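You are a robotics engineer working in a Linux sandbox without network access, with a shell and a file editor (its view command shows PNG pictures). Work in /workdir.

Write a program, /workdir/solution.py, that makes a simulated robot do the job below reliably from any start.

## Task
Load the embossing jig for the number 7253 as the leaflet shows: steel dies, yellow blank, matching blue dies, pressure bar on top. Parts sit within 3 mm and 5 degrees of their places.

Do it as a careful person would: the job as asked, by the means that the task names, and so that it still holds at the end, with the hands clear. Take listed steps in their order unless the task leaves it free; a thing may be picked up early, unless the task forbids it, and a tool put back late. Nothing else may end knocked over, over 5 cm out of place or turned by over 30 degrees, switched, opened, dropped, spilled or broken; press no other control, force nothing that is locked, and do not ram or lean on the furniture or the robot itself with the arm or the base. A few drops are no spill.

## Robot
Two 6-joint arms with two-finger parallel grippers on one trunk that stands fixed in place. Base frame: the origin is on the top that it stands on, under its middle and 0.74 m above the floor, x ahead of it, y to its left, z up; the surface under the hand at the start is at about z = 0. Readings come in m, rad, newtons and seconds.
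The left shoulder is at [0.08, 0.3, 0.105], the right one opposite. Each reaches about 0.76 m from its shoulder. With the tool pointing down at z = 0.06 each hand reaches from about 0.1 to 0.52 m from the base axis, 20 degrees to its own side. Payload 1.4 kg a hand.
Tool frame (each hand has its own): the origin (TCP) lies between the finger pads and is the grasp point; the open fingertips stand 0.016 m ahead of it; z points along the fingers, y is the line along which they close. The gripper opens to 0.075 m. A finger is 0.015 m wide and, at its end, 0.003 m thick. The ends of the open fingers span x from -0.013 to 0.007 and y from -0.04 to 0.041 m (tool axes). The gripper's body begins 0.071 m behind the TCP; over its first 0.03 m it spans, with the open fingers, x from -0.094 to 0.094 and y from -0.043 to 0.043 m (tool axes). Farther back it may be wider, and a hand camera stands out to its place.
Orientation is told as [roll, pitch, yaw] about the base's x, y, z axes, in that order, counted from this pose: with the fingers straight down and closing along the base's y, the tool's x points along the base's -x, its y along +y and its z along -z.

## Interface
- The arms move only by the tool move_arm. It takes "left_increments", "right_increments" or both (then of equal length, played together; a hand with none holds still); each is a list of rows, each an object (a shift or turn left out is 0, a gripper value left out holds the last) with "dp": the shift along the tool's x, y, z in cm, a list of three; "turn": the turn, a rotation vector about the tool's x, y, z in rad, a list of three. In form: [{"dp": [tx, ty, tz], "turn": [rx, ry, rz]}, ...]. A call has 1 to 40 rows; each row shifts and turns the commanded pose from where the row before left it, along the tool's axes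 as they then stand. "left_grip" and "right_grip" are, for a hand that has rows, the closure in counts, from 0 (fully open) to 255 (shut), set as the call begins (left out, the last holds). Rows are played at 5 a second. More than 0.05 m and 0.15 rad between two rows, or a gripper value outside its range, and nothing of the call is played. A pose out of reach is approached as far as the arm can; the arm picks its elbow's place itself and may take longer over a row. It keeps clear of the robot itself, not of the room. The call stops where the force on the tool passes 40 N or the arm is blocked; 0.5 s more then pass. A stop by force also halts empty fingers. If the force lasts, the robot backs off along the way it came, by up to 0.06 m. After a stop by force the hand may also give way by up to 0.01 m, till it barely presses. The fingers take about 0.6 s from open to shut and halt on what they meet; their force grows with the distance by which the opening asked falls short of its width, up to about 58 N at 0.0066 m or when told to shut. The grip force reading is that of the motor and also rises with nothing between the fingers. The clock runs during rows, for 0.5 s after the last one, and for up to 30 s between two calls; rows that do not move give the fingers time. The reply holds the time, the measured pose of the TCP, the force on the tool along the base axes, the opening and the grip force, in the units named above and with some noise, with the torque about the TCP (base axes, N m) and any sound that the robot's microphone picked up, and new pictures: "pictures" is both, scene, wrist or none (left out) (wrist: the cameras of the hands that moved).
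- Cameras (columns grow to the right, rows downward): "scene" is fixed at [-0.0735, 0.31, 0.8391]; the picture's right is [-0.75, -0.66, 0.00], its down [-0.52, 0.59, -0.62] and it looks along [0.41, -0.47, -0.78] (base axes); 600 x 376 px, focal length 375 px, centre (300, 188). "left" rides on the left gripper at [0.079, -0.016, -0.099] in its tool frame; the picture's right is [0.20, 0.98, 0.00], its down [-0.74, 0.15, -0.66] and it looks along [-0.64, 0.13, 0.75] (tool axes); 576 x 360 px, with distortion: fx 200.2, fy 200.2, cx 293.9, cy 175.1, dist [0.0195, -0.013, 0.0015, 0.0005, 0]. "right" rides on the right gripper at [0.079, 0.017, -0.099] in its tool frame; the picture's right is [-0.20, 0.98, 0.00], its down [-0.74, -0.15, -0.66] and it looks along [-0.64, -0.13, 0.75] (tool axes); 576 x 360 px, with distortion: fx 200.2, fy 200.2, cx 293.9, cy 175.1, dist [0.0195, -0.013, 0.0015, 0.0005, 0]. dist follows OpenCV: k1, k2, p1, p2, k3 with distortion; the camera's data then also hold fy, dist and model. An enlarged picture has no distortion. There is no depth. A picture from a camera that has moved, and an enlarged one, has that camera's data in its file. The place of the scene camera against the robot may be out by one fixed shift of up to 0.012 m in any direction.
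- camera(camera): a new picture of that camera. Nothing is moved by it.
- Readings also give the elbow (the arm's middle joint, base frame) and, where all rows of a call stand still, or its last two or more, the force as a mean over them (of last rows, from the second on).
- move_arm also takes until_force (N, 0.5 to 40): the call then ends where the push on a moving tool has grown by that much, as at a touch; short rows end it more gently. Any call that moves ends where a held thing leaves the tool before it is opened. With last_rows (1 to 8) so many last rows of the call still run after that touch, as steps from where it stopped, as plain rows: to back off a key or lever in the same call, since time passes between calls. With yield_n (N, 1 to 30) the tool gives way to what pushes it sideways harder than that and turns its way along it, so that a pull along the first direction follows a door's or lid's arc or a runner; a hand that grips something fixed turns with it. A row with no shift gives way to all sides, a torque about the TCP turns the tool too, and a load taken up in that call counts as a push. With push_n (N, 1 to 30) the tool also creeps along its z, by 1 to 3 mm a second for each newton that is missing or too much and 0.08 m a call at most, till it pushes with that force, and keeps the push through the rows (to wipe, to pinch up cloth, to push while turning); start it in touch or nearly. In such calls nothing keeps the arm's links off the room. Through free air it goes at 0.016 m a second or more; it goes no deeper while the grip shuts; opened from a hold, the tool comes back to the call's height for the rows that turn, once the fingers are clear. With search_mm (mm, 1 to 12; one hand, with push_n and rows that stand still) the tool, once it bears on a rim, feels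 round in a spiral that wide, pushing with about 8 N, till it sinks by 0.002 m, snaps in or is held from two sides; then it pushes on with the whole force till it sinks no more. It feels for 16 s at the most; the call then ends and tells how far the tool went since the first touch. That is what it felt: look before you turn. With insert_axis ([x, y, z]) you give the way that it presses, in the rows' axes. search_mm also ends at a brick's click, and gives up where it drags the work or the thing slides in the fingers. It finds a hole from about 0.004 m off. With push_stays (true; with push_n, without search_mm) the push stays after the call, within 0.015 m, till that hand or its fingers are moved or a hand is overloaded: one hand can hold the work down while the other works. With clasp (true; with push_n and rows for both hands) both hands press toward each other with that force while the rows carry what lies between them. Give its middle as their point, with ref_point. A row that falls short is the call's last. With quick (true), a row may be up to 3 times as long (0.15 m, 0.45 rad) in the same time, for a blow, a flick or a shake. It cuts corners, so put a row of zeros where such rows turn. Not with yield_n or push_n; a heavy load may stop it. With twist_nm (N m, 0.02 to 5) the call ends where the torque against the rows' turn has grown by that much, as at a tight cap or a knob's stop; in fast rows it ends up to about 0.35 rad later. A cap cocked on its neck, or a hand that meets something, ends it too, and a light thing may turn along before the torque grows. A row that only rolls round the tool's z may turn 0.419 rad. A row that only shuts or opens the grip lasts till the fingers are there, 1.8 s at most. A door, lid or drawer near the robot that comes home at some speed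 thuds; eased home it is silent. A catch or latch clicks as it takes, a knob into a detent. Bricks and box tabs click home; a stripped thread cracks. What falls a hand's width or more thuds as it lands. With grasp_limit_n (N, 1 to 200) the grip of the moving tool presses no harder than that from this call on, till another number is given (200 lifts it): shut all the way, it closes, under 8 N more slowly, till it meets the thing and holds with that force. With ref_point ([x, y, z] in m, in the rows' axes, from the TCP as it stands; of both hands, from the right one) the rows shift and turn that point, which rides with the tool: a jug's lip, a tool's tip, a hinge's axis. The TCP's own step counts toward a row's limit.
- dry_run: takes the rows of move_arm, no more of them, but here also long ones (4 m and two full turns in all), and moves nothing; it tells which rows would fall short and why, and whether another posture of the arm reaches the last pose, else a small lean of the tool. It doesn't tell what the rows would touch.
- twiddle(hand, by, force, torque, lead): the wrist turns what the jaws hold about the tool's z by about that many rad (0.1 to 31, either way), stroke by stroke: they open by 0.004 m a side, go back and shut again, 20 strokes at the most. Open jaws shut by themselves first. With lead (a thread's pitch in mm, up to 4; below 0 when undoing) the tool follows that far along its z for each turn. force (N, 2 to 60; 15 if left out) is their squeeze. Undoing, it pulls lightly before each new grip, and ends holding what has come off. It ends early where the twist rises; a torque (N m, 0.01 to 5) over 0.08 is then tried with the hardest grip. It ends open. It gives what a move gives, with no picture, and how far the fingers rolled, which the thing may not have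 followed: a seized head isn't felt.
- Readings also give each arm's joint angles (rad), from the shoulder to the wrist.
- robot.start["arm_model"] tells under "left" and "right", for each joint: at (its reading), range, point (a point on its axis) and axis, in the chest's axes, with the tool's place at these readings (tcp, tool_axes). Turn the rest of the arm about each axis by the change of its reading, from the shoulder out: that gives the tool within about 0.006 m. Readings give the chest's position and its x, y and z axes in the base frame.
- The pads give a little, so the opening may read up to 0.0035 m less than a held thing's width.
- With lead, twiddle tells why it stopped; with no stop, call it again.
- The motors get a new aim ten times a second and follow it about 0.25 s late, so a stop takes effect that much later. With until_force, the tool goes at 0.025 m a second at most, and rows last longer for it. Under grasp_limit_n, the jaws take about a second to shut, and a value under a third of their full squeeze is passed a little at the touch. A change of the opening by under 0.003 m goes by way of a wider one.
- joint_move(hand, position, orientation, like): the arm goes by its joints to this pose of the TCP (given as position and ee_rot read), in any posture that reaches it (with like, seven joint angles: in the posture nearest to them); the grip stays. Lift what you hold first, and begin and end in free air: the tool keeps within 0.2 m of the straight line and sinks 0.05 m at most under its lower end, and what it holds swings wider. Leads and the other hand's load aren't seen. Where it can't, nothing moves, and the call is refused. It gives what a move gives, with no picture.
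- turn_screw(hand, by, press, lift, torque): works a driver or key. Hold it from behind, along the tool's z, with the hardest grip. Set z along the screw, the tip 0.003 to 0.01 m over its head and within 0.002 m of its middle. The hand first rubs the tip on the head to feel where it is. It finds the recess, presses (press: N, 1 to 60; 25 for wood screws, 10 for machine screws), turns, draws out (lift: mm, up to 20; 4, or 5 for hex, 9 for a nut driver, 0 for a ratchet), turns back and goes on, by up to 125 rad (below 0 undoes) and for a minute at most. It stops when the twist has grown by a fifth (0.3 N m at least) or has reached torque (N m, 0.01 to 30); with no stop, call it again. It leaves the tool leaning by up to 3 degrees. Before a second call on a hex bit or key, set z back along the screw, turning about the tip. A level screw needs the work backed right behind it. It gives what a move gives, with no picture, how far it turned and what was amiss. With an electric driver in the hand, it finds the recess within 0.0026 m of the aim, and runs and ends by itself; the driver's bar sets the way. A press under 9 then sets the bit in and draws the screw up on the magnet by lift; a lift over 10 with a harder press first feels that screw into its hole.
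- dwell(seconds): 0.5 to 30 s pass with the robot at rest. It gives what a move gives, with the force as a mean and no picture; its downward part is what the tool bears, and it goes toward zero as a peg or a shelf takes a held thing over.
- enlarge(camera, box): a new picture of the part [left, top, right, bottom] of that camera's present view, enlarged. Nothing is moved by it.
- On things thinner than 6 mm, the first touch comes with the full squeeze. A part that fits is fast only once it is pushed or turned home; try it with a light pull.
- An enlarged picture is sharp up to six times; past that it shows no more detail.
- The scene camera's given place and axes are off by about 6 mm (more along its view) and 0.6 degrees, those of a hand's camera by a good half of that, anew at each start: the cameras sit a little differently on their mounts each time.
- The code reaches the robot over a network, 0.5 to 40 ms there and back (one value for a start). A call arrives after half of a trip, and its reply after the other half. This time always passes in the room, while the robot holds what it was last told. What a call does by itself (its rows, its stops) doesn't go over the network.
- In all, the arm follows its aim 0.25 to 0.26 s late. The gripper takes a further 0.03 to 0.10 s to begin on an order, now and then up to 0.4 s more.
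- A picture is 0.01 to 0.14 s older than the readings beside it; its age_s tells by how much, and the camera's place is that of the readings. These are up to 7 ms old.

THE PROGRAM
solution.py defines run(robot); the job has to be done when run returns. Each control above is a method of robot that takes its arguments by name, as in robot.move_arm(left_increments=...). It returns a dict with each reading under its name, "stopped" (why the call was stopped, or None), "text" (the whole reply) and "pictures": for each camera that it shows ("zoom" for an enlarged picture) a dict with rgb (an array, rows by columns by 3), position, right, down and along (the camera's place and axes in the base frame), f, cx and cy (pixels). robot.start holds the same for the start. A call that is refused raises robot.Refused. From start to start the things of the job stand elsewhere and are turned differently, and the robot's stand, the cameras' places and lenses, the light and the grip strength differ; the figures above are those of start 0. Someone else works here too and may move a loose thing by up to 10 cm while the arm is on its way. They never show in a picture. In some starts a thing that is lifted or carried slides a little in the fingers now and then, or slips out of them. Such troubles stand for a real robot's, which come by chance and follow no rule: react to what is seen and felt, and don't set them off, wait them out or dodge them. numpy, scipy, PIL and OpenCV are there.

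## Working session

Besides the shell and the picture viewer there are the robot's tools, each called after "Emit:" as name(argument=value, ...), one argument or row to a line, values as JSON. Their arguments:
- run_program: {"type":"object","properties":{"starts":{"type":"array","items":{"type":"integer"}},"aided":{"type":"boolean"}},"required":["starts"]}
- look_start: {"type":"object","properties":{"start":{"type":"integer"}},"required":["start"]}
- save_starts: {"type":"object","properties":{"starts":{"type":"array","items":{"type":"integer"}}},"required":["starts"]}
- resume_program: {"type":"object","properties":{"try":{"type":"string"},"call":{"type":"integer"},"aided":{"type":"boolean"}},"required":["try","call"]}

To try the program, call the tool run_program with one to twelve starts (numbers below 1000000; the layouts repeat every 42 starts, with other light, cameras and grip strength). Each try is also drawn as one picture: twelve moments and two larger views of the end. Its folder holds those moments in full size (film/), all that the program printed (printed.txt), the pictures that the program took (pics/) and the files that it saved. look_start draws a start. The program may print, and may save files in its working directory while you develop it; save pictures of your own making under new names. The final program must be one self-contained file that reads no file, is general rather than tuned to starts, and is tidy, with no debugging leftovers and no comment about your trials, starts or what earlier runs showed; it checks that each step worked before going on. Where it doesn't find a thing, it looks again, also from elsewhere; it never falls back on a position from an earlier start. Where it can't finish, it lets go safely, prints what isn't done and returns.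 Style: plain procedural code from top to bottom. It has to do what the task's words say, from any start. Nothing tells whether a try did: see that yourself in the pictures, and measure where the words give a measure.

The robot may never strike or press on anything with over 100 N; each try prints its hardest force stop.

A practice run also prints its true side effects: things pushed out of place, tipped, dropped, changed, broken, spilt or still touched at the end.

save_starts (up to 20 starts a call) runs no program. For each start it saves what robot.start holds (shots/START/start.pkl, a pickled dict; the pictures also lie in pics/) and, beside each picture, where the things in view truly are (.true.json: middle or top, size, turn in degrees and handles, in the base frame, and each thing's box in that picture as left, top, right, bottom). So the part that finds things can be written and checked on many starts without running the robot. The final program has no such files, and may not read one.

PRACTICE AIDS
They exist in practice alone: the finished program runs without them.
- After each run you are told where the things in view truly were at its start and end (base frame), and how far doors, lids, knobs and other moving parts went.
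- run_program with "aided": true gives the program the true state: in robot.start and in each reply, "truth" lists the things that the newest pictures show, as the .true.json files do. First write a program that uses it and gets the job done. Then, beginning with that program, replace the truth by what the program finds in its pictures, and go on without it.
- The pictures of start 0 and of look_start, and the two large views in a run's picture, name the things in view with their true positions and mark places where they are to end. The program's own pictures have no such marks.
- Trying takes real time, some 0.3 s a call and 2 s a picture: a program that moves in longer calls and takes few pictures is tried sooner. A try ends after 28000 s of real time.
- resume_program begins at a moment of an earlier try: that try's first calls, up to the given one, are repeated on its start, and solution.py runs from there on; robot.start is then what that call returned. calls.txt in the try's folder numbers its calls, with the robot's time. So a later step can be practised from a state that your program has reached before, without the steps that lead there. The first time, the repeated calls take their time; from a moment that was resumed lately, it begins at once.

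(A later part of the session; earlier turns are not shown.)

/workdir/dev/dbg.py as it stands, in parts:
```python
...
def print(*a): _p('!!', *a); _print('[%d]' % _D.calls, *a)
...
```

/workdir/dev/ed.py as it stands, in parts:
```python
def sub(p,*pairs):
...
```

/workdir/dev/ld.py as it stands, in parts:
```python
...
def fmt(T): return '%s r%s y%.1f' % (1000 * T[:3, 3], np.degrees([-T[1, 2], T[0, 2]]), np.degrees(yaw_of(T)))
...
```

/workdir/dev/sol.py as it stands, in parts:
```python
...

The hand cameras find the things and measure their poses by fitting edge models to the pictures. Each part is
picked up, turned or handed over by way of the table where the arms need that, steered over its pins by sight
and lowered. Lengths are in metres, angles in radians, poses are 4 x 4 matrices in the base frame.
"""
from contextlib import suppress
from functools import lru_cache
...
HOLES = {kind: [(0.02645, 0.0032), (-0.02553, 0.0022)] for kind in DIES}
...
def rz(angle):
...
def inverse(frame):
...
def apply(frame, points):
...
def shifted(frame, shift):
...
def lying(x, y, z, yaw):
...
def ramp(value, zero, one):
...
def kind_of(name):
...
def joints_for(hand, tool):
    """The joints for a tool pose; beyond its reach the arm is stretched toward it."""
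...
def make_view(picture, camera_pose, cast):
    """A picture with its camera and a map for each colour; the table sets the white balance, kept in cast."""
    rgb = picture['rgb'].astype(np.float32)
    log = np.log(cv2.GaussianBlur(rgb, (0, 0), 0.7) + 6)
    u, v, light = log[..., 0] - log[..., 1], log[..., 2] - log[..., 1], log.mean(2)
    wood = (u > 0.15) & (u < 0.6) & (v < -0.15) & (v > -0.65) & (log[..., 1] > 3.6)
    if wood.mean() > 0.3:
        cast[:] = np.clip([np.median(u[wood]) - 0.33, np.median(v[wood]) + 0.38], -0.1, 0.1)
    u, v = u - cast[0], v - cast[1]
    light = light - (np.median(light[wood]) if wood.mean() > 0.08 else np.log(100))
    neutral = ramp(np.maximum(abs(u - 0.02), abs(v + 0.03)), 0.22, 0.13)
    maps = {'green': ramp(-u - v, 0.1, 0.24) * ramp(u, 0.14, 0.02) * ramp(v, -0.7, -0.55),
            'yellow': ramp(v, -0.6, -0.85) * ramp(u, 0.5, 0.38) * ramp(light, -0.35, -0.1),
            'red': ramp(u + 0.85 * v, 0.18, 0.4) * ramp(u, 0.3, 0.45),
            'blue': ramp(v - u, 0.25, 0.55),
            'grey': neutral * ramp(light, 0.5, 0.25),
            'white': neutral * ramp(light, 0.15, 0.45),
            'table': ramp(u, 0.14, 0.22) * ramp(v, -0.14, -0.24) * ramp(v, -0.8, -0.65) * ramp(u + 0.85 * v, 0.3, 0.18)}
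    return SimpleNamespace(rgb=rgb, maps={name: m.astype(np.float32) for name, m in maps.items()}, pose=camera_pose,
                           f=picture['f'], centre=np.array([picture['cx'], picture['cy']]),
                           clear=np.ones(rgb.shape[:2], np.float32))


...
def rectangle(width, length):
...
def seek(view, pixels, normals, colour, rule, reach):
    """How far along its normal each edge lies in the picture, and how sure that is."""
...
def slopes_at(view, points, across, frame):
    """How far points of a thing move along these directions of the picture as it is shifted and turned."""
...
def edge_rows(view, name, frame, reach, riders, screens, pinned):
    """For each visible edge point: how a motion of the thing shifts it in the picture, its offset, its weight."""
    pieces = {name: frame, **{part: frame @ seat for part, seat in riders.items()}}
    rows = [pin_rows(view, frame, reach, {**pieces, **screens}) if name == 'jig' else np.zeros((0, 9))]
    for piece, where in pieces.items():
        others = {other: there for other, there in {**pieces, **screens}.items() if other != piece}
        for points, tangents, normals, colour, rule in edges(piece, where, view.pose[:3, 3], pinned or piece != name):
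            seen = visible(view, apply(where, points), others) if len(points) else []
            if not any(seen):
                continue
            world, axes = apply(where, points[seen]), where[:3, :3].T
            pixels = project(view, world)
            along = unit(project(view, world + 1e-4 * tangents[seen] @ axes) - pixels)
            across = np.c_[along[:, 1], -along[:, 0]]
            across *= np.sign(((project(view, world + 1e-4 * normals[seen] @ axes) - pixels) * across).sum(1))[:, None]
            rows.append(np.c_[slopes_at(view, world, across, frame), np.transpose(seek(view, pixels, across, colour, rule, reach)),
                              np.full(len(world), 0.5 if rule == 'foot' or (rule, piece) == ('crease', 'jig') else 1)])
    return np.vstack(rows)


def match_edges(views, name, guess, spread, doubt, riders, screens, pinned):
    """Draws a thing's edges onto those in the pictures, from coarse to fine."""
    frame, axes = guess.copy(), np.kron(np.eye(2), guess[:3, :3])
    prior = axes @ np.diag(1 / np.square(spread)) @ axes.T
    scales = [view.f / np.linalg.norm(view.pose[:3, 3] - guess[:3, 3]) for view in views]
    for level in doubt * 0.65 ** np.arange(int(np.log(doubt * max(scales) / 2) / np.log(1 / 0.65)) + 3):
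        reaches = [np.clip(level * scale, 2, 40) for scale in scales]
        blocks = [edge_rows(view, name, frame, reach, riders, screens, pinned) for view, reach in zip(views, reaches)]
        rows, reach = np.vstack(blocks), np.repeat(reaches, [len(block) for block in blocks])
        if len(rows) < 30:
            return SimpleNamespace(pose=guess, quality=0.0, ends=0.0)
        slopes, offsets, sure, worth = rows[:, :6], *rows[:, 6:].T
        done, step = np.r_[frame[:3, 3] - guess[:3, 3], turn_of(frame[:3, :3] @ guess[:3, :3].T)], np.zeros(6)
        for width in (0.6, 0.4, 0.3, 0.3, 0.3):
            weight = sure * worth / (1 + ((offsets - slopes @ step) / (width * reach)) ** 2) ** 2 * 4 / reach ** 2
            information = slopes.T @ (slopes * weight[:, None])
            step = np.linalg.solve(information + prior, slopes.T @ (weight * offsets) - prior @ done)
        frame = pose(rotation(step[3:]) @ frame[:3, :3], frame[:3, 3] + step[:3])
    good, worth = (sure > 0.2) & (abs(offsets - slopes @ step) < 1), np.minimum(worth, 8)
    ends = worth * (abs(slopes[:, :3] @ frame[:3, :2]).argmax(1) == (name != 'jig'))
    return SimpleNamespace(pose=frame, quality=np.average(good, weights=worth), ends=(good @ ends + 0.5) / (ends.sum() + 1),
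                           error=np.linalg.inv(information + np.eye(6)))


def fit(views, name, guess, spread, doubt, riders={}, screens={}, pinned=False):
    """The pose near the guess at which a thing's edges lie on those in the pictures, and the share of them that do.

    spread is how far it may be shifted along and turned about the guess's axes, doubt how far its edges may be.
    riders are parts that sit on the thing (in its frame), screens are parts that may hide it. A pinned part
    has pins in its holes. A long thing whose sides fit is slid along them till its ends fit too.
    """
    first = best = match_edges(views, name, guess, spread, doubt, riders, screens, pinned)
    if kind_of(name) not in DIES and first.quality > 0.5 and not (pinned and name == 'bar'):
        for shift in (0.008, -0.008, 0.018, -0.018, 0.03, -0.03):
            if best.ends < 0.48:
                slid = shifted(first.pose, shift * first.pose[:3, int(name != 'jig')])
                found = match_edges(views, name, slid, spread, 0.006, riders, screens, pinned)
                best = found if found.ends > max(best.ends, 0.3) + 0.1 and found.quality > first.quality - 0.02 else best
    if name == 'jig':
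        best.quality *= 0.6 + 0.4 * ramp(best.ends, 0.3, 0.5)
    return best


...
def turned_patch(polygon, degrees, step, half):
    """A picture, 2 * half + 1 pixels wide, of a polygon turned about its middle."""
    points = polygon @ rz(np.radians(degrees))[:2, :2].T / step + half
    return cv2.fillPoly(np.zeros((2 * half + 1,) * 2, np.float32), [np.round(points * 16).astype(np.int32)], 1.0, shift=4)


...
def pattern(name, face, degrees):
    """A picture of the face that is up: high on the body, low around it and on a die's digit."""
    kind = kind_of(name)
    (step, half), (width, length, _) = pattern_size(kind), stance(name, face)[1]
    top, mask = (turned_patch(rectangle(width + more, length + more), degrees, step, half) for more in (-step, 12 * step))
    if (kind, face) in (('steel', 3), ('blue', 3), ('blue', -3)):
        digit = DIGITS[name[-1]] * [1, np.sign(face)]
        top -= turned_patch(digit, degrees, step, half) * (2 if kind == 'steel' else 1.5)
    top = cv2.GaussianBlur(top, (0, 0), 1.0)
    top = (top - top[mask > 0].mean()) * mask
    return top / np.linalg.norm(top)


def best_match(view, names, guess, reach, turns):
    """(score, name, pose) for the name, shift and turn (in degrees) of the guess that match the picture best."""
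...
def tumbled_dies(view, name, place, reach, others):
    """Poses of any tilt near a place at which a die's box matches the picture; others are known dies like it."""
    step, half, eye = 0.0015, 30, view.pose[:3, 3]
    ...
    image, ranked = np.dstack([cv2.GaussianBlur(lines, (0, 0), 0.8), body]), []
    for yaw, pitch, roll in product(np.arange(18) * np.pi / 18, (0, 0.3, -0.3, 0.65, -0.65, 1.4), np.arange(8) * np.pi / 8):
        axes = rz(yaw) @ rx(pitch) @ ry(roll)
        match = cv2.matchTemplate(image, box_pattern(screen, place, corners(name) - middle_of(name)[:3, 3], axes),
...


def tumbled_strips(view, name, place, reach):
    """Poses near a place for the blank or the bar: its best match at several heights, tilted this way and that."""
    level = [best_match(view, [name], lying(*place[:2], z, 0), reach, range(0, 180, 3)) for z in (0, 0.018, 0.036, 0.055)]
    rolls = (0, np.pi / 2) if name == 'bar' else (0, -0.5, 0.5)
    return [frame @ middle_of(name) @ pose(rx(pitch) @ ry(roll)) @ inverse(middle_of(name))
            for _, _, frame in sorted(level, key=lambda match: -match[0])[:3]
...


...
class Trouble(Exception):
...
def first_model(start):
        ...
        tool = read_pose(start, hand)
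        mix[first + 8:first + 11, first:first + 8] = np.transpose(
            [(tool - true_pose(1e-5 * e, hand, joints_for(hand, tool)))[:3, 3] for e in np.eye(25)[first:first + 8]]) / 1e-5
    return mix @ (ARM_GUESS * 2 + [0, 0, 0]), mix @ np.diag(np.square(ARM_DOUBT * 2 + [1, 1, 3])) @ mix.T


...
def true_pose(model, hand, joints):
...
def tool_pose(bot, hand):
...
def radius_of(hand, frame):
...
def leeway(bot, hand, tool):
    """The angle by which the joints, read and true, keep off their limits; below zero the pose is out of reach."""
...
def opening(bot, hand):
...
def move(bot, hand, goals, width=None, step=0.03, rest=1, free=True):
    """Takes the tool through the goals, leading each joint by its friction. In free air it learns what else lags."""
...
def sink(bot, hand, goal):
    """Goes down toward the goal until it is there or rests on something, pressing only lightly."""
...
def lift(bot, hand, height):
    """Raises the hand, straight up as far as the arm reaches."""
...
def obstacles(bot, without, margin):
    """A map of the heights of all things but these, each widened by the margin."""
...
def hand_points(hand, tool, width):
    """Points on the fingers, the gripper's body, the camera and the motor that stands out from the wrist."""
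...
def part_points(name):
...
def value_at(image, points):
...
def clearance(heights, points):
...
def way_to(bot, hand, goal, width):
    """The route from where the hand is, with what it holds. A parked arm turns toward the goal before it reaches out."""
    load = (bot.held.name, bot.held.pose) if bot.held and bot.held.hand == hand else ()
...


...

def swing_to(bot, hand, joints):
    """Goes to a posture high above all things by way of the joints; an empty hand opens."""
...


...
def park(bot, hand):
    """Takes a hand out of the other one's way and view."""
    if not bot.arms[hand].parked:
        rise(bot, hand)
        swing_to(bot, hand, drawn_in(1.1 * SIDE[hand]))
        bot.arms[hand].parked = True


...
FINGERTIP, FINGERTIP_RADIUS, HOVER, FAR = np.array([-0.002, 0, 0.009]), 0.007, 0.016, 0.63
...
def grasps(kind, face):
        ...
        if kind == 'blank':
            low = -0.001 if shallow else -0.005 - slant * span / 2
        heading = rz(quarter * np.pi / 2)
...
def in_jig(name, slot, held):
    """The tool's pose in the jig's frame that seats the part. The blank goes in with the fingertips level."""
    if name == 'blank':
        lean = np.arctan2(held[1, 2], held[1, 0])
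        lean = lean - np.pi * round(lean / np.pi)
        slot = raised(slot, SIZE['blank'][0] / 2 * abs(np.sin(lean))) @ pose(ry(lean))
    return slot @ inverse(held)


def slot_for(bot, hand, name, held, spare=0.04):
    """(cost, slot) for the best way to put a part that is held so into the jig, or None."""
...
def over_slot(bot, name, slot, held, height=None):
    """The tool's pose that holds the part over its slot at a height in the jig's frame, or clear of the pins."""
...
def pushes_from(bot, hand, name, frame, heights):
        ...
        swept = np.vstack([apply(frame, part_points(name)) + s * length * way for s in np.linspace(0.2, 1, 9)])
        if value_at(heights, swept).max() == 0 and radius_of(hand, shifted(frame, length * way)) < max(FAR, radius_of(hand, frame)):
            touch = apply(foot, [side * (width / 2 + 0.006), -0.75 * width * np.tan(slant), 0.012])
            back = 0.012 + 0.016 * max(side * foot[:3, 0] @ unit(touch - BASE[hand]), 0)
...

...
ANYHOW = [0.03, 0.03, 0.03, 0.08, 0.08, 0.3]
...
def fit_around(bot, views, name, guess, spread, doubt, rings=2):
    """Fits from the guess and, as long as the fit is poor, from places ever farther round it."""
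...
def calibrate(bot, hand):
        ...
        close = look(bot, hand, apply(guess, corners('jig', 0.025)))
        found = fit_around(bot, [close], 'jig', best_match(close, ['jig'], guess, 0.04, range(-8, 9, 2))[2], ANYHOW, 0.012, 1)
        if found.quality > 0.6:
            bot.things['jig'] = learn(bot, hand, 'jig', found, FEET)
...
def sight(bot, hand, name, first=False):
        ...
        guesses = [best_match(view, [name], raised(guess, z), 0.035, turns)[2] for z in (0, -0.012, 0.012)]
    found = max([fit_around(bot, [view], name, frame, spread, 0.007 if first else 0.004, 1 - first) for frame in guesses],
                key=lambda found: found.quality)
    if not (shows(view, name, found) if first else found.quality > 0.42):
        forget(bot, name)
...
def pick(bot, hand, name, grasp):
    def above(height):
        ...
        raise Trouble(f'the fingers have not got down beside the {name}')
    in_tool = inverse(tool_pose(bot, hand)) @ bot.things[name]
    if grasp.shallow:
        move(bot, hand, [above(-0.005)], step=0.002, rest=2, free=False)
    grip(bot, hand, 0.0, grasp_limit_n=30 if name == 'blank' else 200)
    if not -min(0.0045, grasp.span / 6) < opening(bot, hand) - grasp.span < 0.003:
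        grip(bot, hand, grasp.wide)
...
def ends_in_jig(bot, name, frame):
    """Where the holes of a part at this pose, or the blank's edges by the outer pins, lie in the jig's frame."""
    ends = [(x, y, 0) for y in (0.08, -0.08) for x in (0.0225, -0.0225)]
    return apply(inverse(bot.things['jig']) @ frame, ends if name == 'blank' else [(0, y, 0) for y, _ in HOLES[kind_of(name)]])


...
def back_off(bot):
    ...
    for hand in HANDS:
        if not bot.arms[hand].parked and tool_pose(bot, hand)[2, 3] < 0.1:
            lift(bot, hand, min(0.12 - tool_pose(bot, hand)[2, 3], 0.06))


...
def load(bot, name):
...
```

```bash
cd /workdir/dev; cat > ab1.py <<'E'
from ed import *
sub('src/d_plan.py',
"low = -0.001 if shallow else -0.005 - slant * span / 2","low = -0.001 if shallow else -0.008 - slant * span / 2",
'''def swing_to(bot, hand, joints):''','''def step_clear(bot, hand):
    """Shifts a raised hand that stands too close to something tall a little way off it."""
    here, name = tool_pose(bot, hand), bot.held.name if bot.held and bot.held.hand == hand else None
    heights, points = obstacles(bot, [name], 0.008), hand_points(hand, here, opening(bot, hand))
    if name:
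        points = np.vstack([points, apply(here @ bot.held.pose, part_points(name))])
    if clearance(heights, points) < -0.03:
        for length, angle in product((0.015, 0.03, 0.05), np.arange(8) * np.pi / 4):
            shift = length * rz(angle)[:, 0]
            if clearance(heights, points + shift) > 0 and leeway(bot, hand, shifted(here, shift)) > 0.02:
                return move(bot, hand, [shifted(here, shift)], step=0.008)


def swing_to(bot, hand, joints):''',
'''    """The route from where the hand is, with what it holds. A parked arm turns toward the goal before it reaches out."""''',
'''    """The route from where the hand is, with what it holds. A parked arm first turns toward the goal."""''',
'''        if value_at(heights, swept).max() == 0 and radius_of(hand, shifted(frame, length * way)) < max(FAR, radius_of(hand, frame)):
''','''        reachable = radius_of(hand, shifted(frame, length * way)) < max(FAR, radius_of(hand, frame))
        if reachable and value_at(heights, swept).max() == 0:
''')
sub('src/f_run.py',
'''    in_tool = inverse(tool_pose(bot, hand)) @ bot.things[name]
    if grasp.shallow:
        move(bot, hand, [above(-0.005)], step=0.002, rest=2, free=False)
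''','''    if grasp.shallow:
        sink(bot, hand, above(-0.012))
    in_tool = inverse(tool_pose(bot, hand)) @ bot.things[name]
''',
'''        if not bot.arms[hand].parked and tool_pose(bot, hand)[2, 3] < 0.1:
            lift(bot, hand, min(0.12 - tool_pose(bot, hand)[2, 3], 0.06))
''','''        if not bot.arms[hand].parked:
            if tool_pose(bot, hand)[2, 3] < 0.1:
                lift(bot, hand, min(0.12 - tool_pose(bot, hand)[2, 3], 0.06))
            step_clear(bot, hand)
''',
'''    found = max([fit_around(bot, [view], name, frame, spread, 0.007 if first else 0.004, 1 - first) for frame in guesses],
                key=lambda found: found.quality)
''','''    doubt, rings = (0.007, 0) if first else (0.004, 1)
    found = max((fit_around(bot, [view], name, frame, spread, doubt, rings) for frame in guesses),
                key=lambda found: found.quality)
''',
'''    ends = [(x, y, 0) for y in (0.08, -0.08) for x in (0.0225, -0.0225)]
    return apply(inverse(bot.things['jig']) @ frame, ends if name == 'blank' else [(0, y, 0) for y, _ in HOLES[kind_of(name)]])
''','''    if name == 'blank':
        ends = [(x, y, 0) for y in (0.08, -0.08) for x in (0.0225, -0.0225)]
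    else:
        ends = [(0, y, 0) for y, _ in HOLES[kind_of(name)]]
    return apply(inverse(bot.things['jig']) @ frame, ends)
''')
sub('src/e_job.py',
'''        found = fit_around(bot, [close], 'jig', best_match(close, ['jig'], guess, 0.04, range(-8, 9, 2))[2], ANYHOW, 0.012, 1)
''','''        guess = best_match(close, ['jig'], guess, 0.04, range(-8, 9, 2))[2]
        found = fit_around(bot, [close], 'jig', guess, ANYHOW, 0.012, 1)
''')
sub('src/c_motion.py',
'''        mix[first + 8:first + 11, first:first + 8] = np.transpose(
            [(tool - true_pose(1e-5 * e, hand, joints_for(hand, tool)))[:3, 3] for e in np.eye(25)[first:first + 8]]) / 1e-5
''','''        moved = [true_pose(1e-5 * e, hand, joints_for(hand, tool)) for e in np.eye(25)[first:first + 8]]
        mix[first + 8:first + 11, first:first + 8] = np.transpose([(tool - frame)[:3, 3] for frame in moved]) / 1e-5
''')
sub('src/b_vision.py',
'''            rows.append(np.c_[slopes_at(view, world, across, frame), np.transpose(seek(view, pixels, across, colour, rule, reach)),
                              np.full(len(world), 0.5 if rule == 'foot' or (rule, piece) == ('crease', 'jig') else 1)])
''','''            offsets, sure = seek(view, pixels, across, colour, rule, reach)
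            worth = 0.5 if rule == 'foot' or (rule, piece) == ('crease', 'jig') else 1
            rows.append(np.c_[slopes_at(view, world, across, frame), offsets, sure, np.full(len(world), worth)])
''',
'''    return SimpleNamespace(pose=frame, quality=np.average(good, weights=worth), ends=(good @ ends + 0.5) / (ends.sum() + 1),
                           error=np.linalg.inv(information + np.eye(6)))
''','''    return SimpleNamespace(pose=frame, quality=np.average(good, weights=worth),
                           ends=(good @ ends + 0.5) / (ends.sum() + 1), error=np.linalg.inv(information + np.eye(6)))
''',
'''                best = found if found.ends > max(best.ends, 0.3) + 0.1 and found.quality > first.quality - 0.02 else best
''','''                if found.ends > max(best.ends, 0.3) + 0.1 and found.quality > first.quality - 0.02:
                    best = found
''',
'''    return cv2.fillPoly(np.zeros((2 * half + 1,) * 2, np.float32), [np.round(points * 16).astype(np.int32)], 1.0, shift=4)
''','''    empty = np.zeros((2 * half + 1,) * 2, np.float32)
    return cv2.fillPoly(empty, [np.round(points * 16).astype(np.int32)], 1.0, shift=4)
''',
'''    top, mask = (turned_patch(rectangle(width + more, length + more), degrees, step, half) for more in (-step, 12 * step))
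''','''    top, mask = (turned_patch(rectangle(width + more, length + more), degrees, step, half)
                 for more in (-step, 12 * step))
''',
'''    for yaw, pitch, roll in product(np.arange(18) * np.pi / 18, (0, 0.3, -0.3, 0.65, -0.65, 1.4), np.arange(8) * np.pi / 8):
''','''    yaws, rolls = np.arange(18) * np.pi / 18, np.arange(8) * np.pi / 8
    for yaw, pitch, roll in product(yaws, (0, 0.3, -0.3, 0.65, -0.65, 1.4), rolls):
''',
'''    level = [best_match(view, [name], lying(*place[:2], z, 0), reach, range(0, 180, 3)) for z in (0, 0.018, 0.036, 0.055)]
''','''    level = [best_match(view, [name], lying(*place[:2], z, 0), reach, range(0, 180, 3))
             for z in (0, 0.018, 0.036, 0.055)]
''',
'''            'table': ramp(u, 0.14, 0.22) * ramp(v, -0.14, -0.24) * ramp(v, -0.8, -0.65) * ramp(u + 0.85 * v, 0.3, 0.18)}
''','''            'table': (ramp(u, 0.14, 0.22) * ramp(v, -0.14, -0.24) * ramp(v, -0.8, -0.65)
                      * ramp(u + 0.85 * v, 0.3, 0.18))}
''')
sub('src/a_geometry.py','''The hand cameras find the things and measure their poses by fitting edge models to the pictures. Each part is
picked up, turned or handed over by way of the table where the arms need that, steered over its pins by sight
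and lowered. Lengths are in metres, angles in radians, poses are 4 x 4 matrices in the base frame.
''','''The hand cameras find the things and measure their poses by fitting edge models to the pictures. Each part is
picked up, turned or handed over by way of the table where the arms need that, steered over its pins by sight,
lowered and checked. A part that no hand can grasp is first pushed or drawn into the open; one that has been moved
or has slipped is sought anew. Lengths are in metres, angles in radians, poses are 4 x 4 matrices in the base frame.
''')
E
python3 ab1.py; ./build.sh dbg.py opt.py; awk 'length>120 {print FILENAME":"FNR": "length}' src/*.py
cat > lint.py <<'E'
import ast,re,sys
src=open('sol.py').read(); t=ast.parse(src)
names=[n.id for n in ast.walk(t) if isinstance(n,ast.Name) and isinstance(n.ctx,ast.Load)]
for n in t.body:
    ids=[n.name] if isinstance(n,(ast.FunctionDef,ast.ClassDef)) else [x.id for x in ast.walk(n) if isinstance(x,ast.Name) and isinstance(x.ctx,ast.Store)] if isinstance(n,ast.Assign) else [a.asname or a.name for a in n.names] if isinstance(n,(ast.Import,ast.ImportFrom)) else []
    for i in ids:
        if i not in names: print('unused global',i)
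    if isinstance(n,ast.FunctionDef):
        loads={x.id for x in ast.walk(n) if isinstance(x,ast.Name) and isinstance(x.ctx,ast.Load)}
        for x in ast.walk(n):
            if isinstance(x,ast.Name) and isinstance(x.ctx,ast.Store) and x.id not in loads and x.id!='_': print('unused local',n.name,x.id)
            if isinstance(x,ast.arg) and x.arg not in loads: print('unused arg',n.name,x.arg)
import builtins,symtable
g={n for n in dir(builtins)}|{s.get_name() for s in symtable.symtable(src,'s','exec').get_symbols() if s.is_assigned() or s.is_imported() or s.is_namespace()}
def walk(tb):
    for s in tb.get_symbols():
        if s.is_global() and s.get_name() not in g: print('undefined',tb.get_name(),s.get_name())
    for c in tb.get_children(): walk(c)
walk(symtable.symtable(src,'s','exec'))
E
python3 lint.py
cat > aa1.py <<'E'
from ld import *
import sol
d,c=pickle.load(open('../runs/048_start63/state_end.pkl','rb')); bot=SimpleNamespace(**d)
L=pickle.load(open('../runs/048_start63/log.pkl','rb'))
mv={e['id']:e for k,e in L if k=='move'}
fits=[e for k,e in L if k=='fit' and e['views'][0]==676]
tool=true_pose(bot.model,'left',mv[677]['q'])
held=inverse(true_pose(bot.model,'left',mv[675]['q']))@fits[0]['pose']
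bot.held=SimpleNamespace(name='blue 7',hand='left',pose=held); bot.arms['left'].parked=False; bot.reading['left_gripper_width']=0.031
st=[tool]
sol.tool_pose=lambda b,h: st[0]
def mvv(b,h,g,**k): print('move',fmt(g[-1])); st[0]=g[-1]
sol.move=mvv
slot=slot_for(bot,'left','blue 7',held)[1]
print(way_to(bot,'left',over_slot(bot,'blue 7',slot,held),None) is not None)
step_clear(bot,'left')
print(way_to(bot,'left',over_slot(bot,'blue 7',slot,held),None) is not None)
E
python3 aa1.py
```

```text
unused global run
False
move [ 88.5  55.4 107.1] r[-3.1 -9.4] y161.6
True
```

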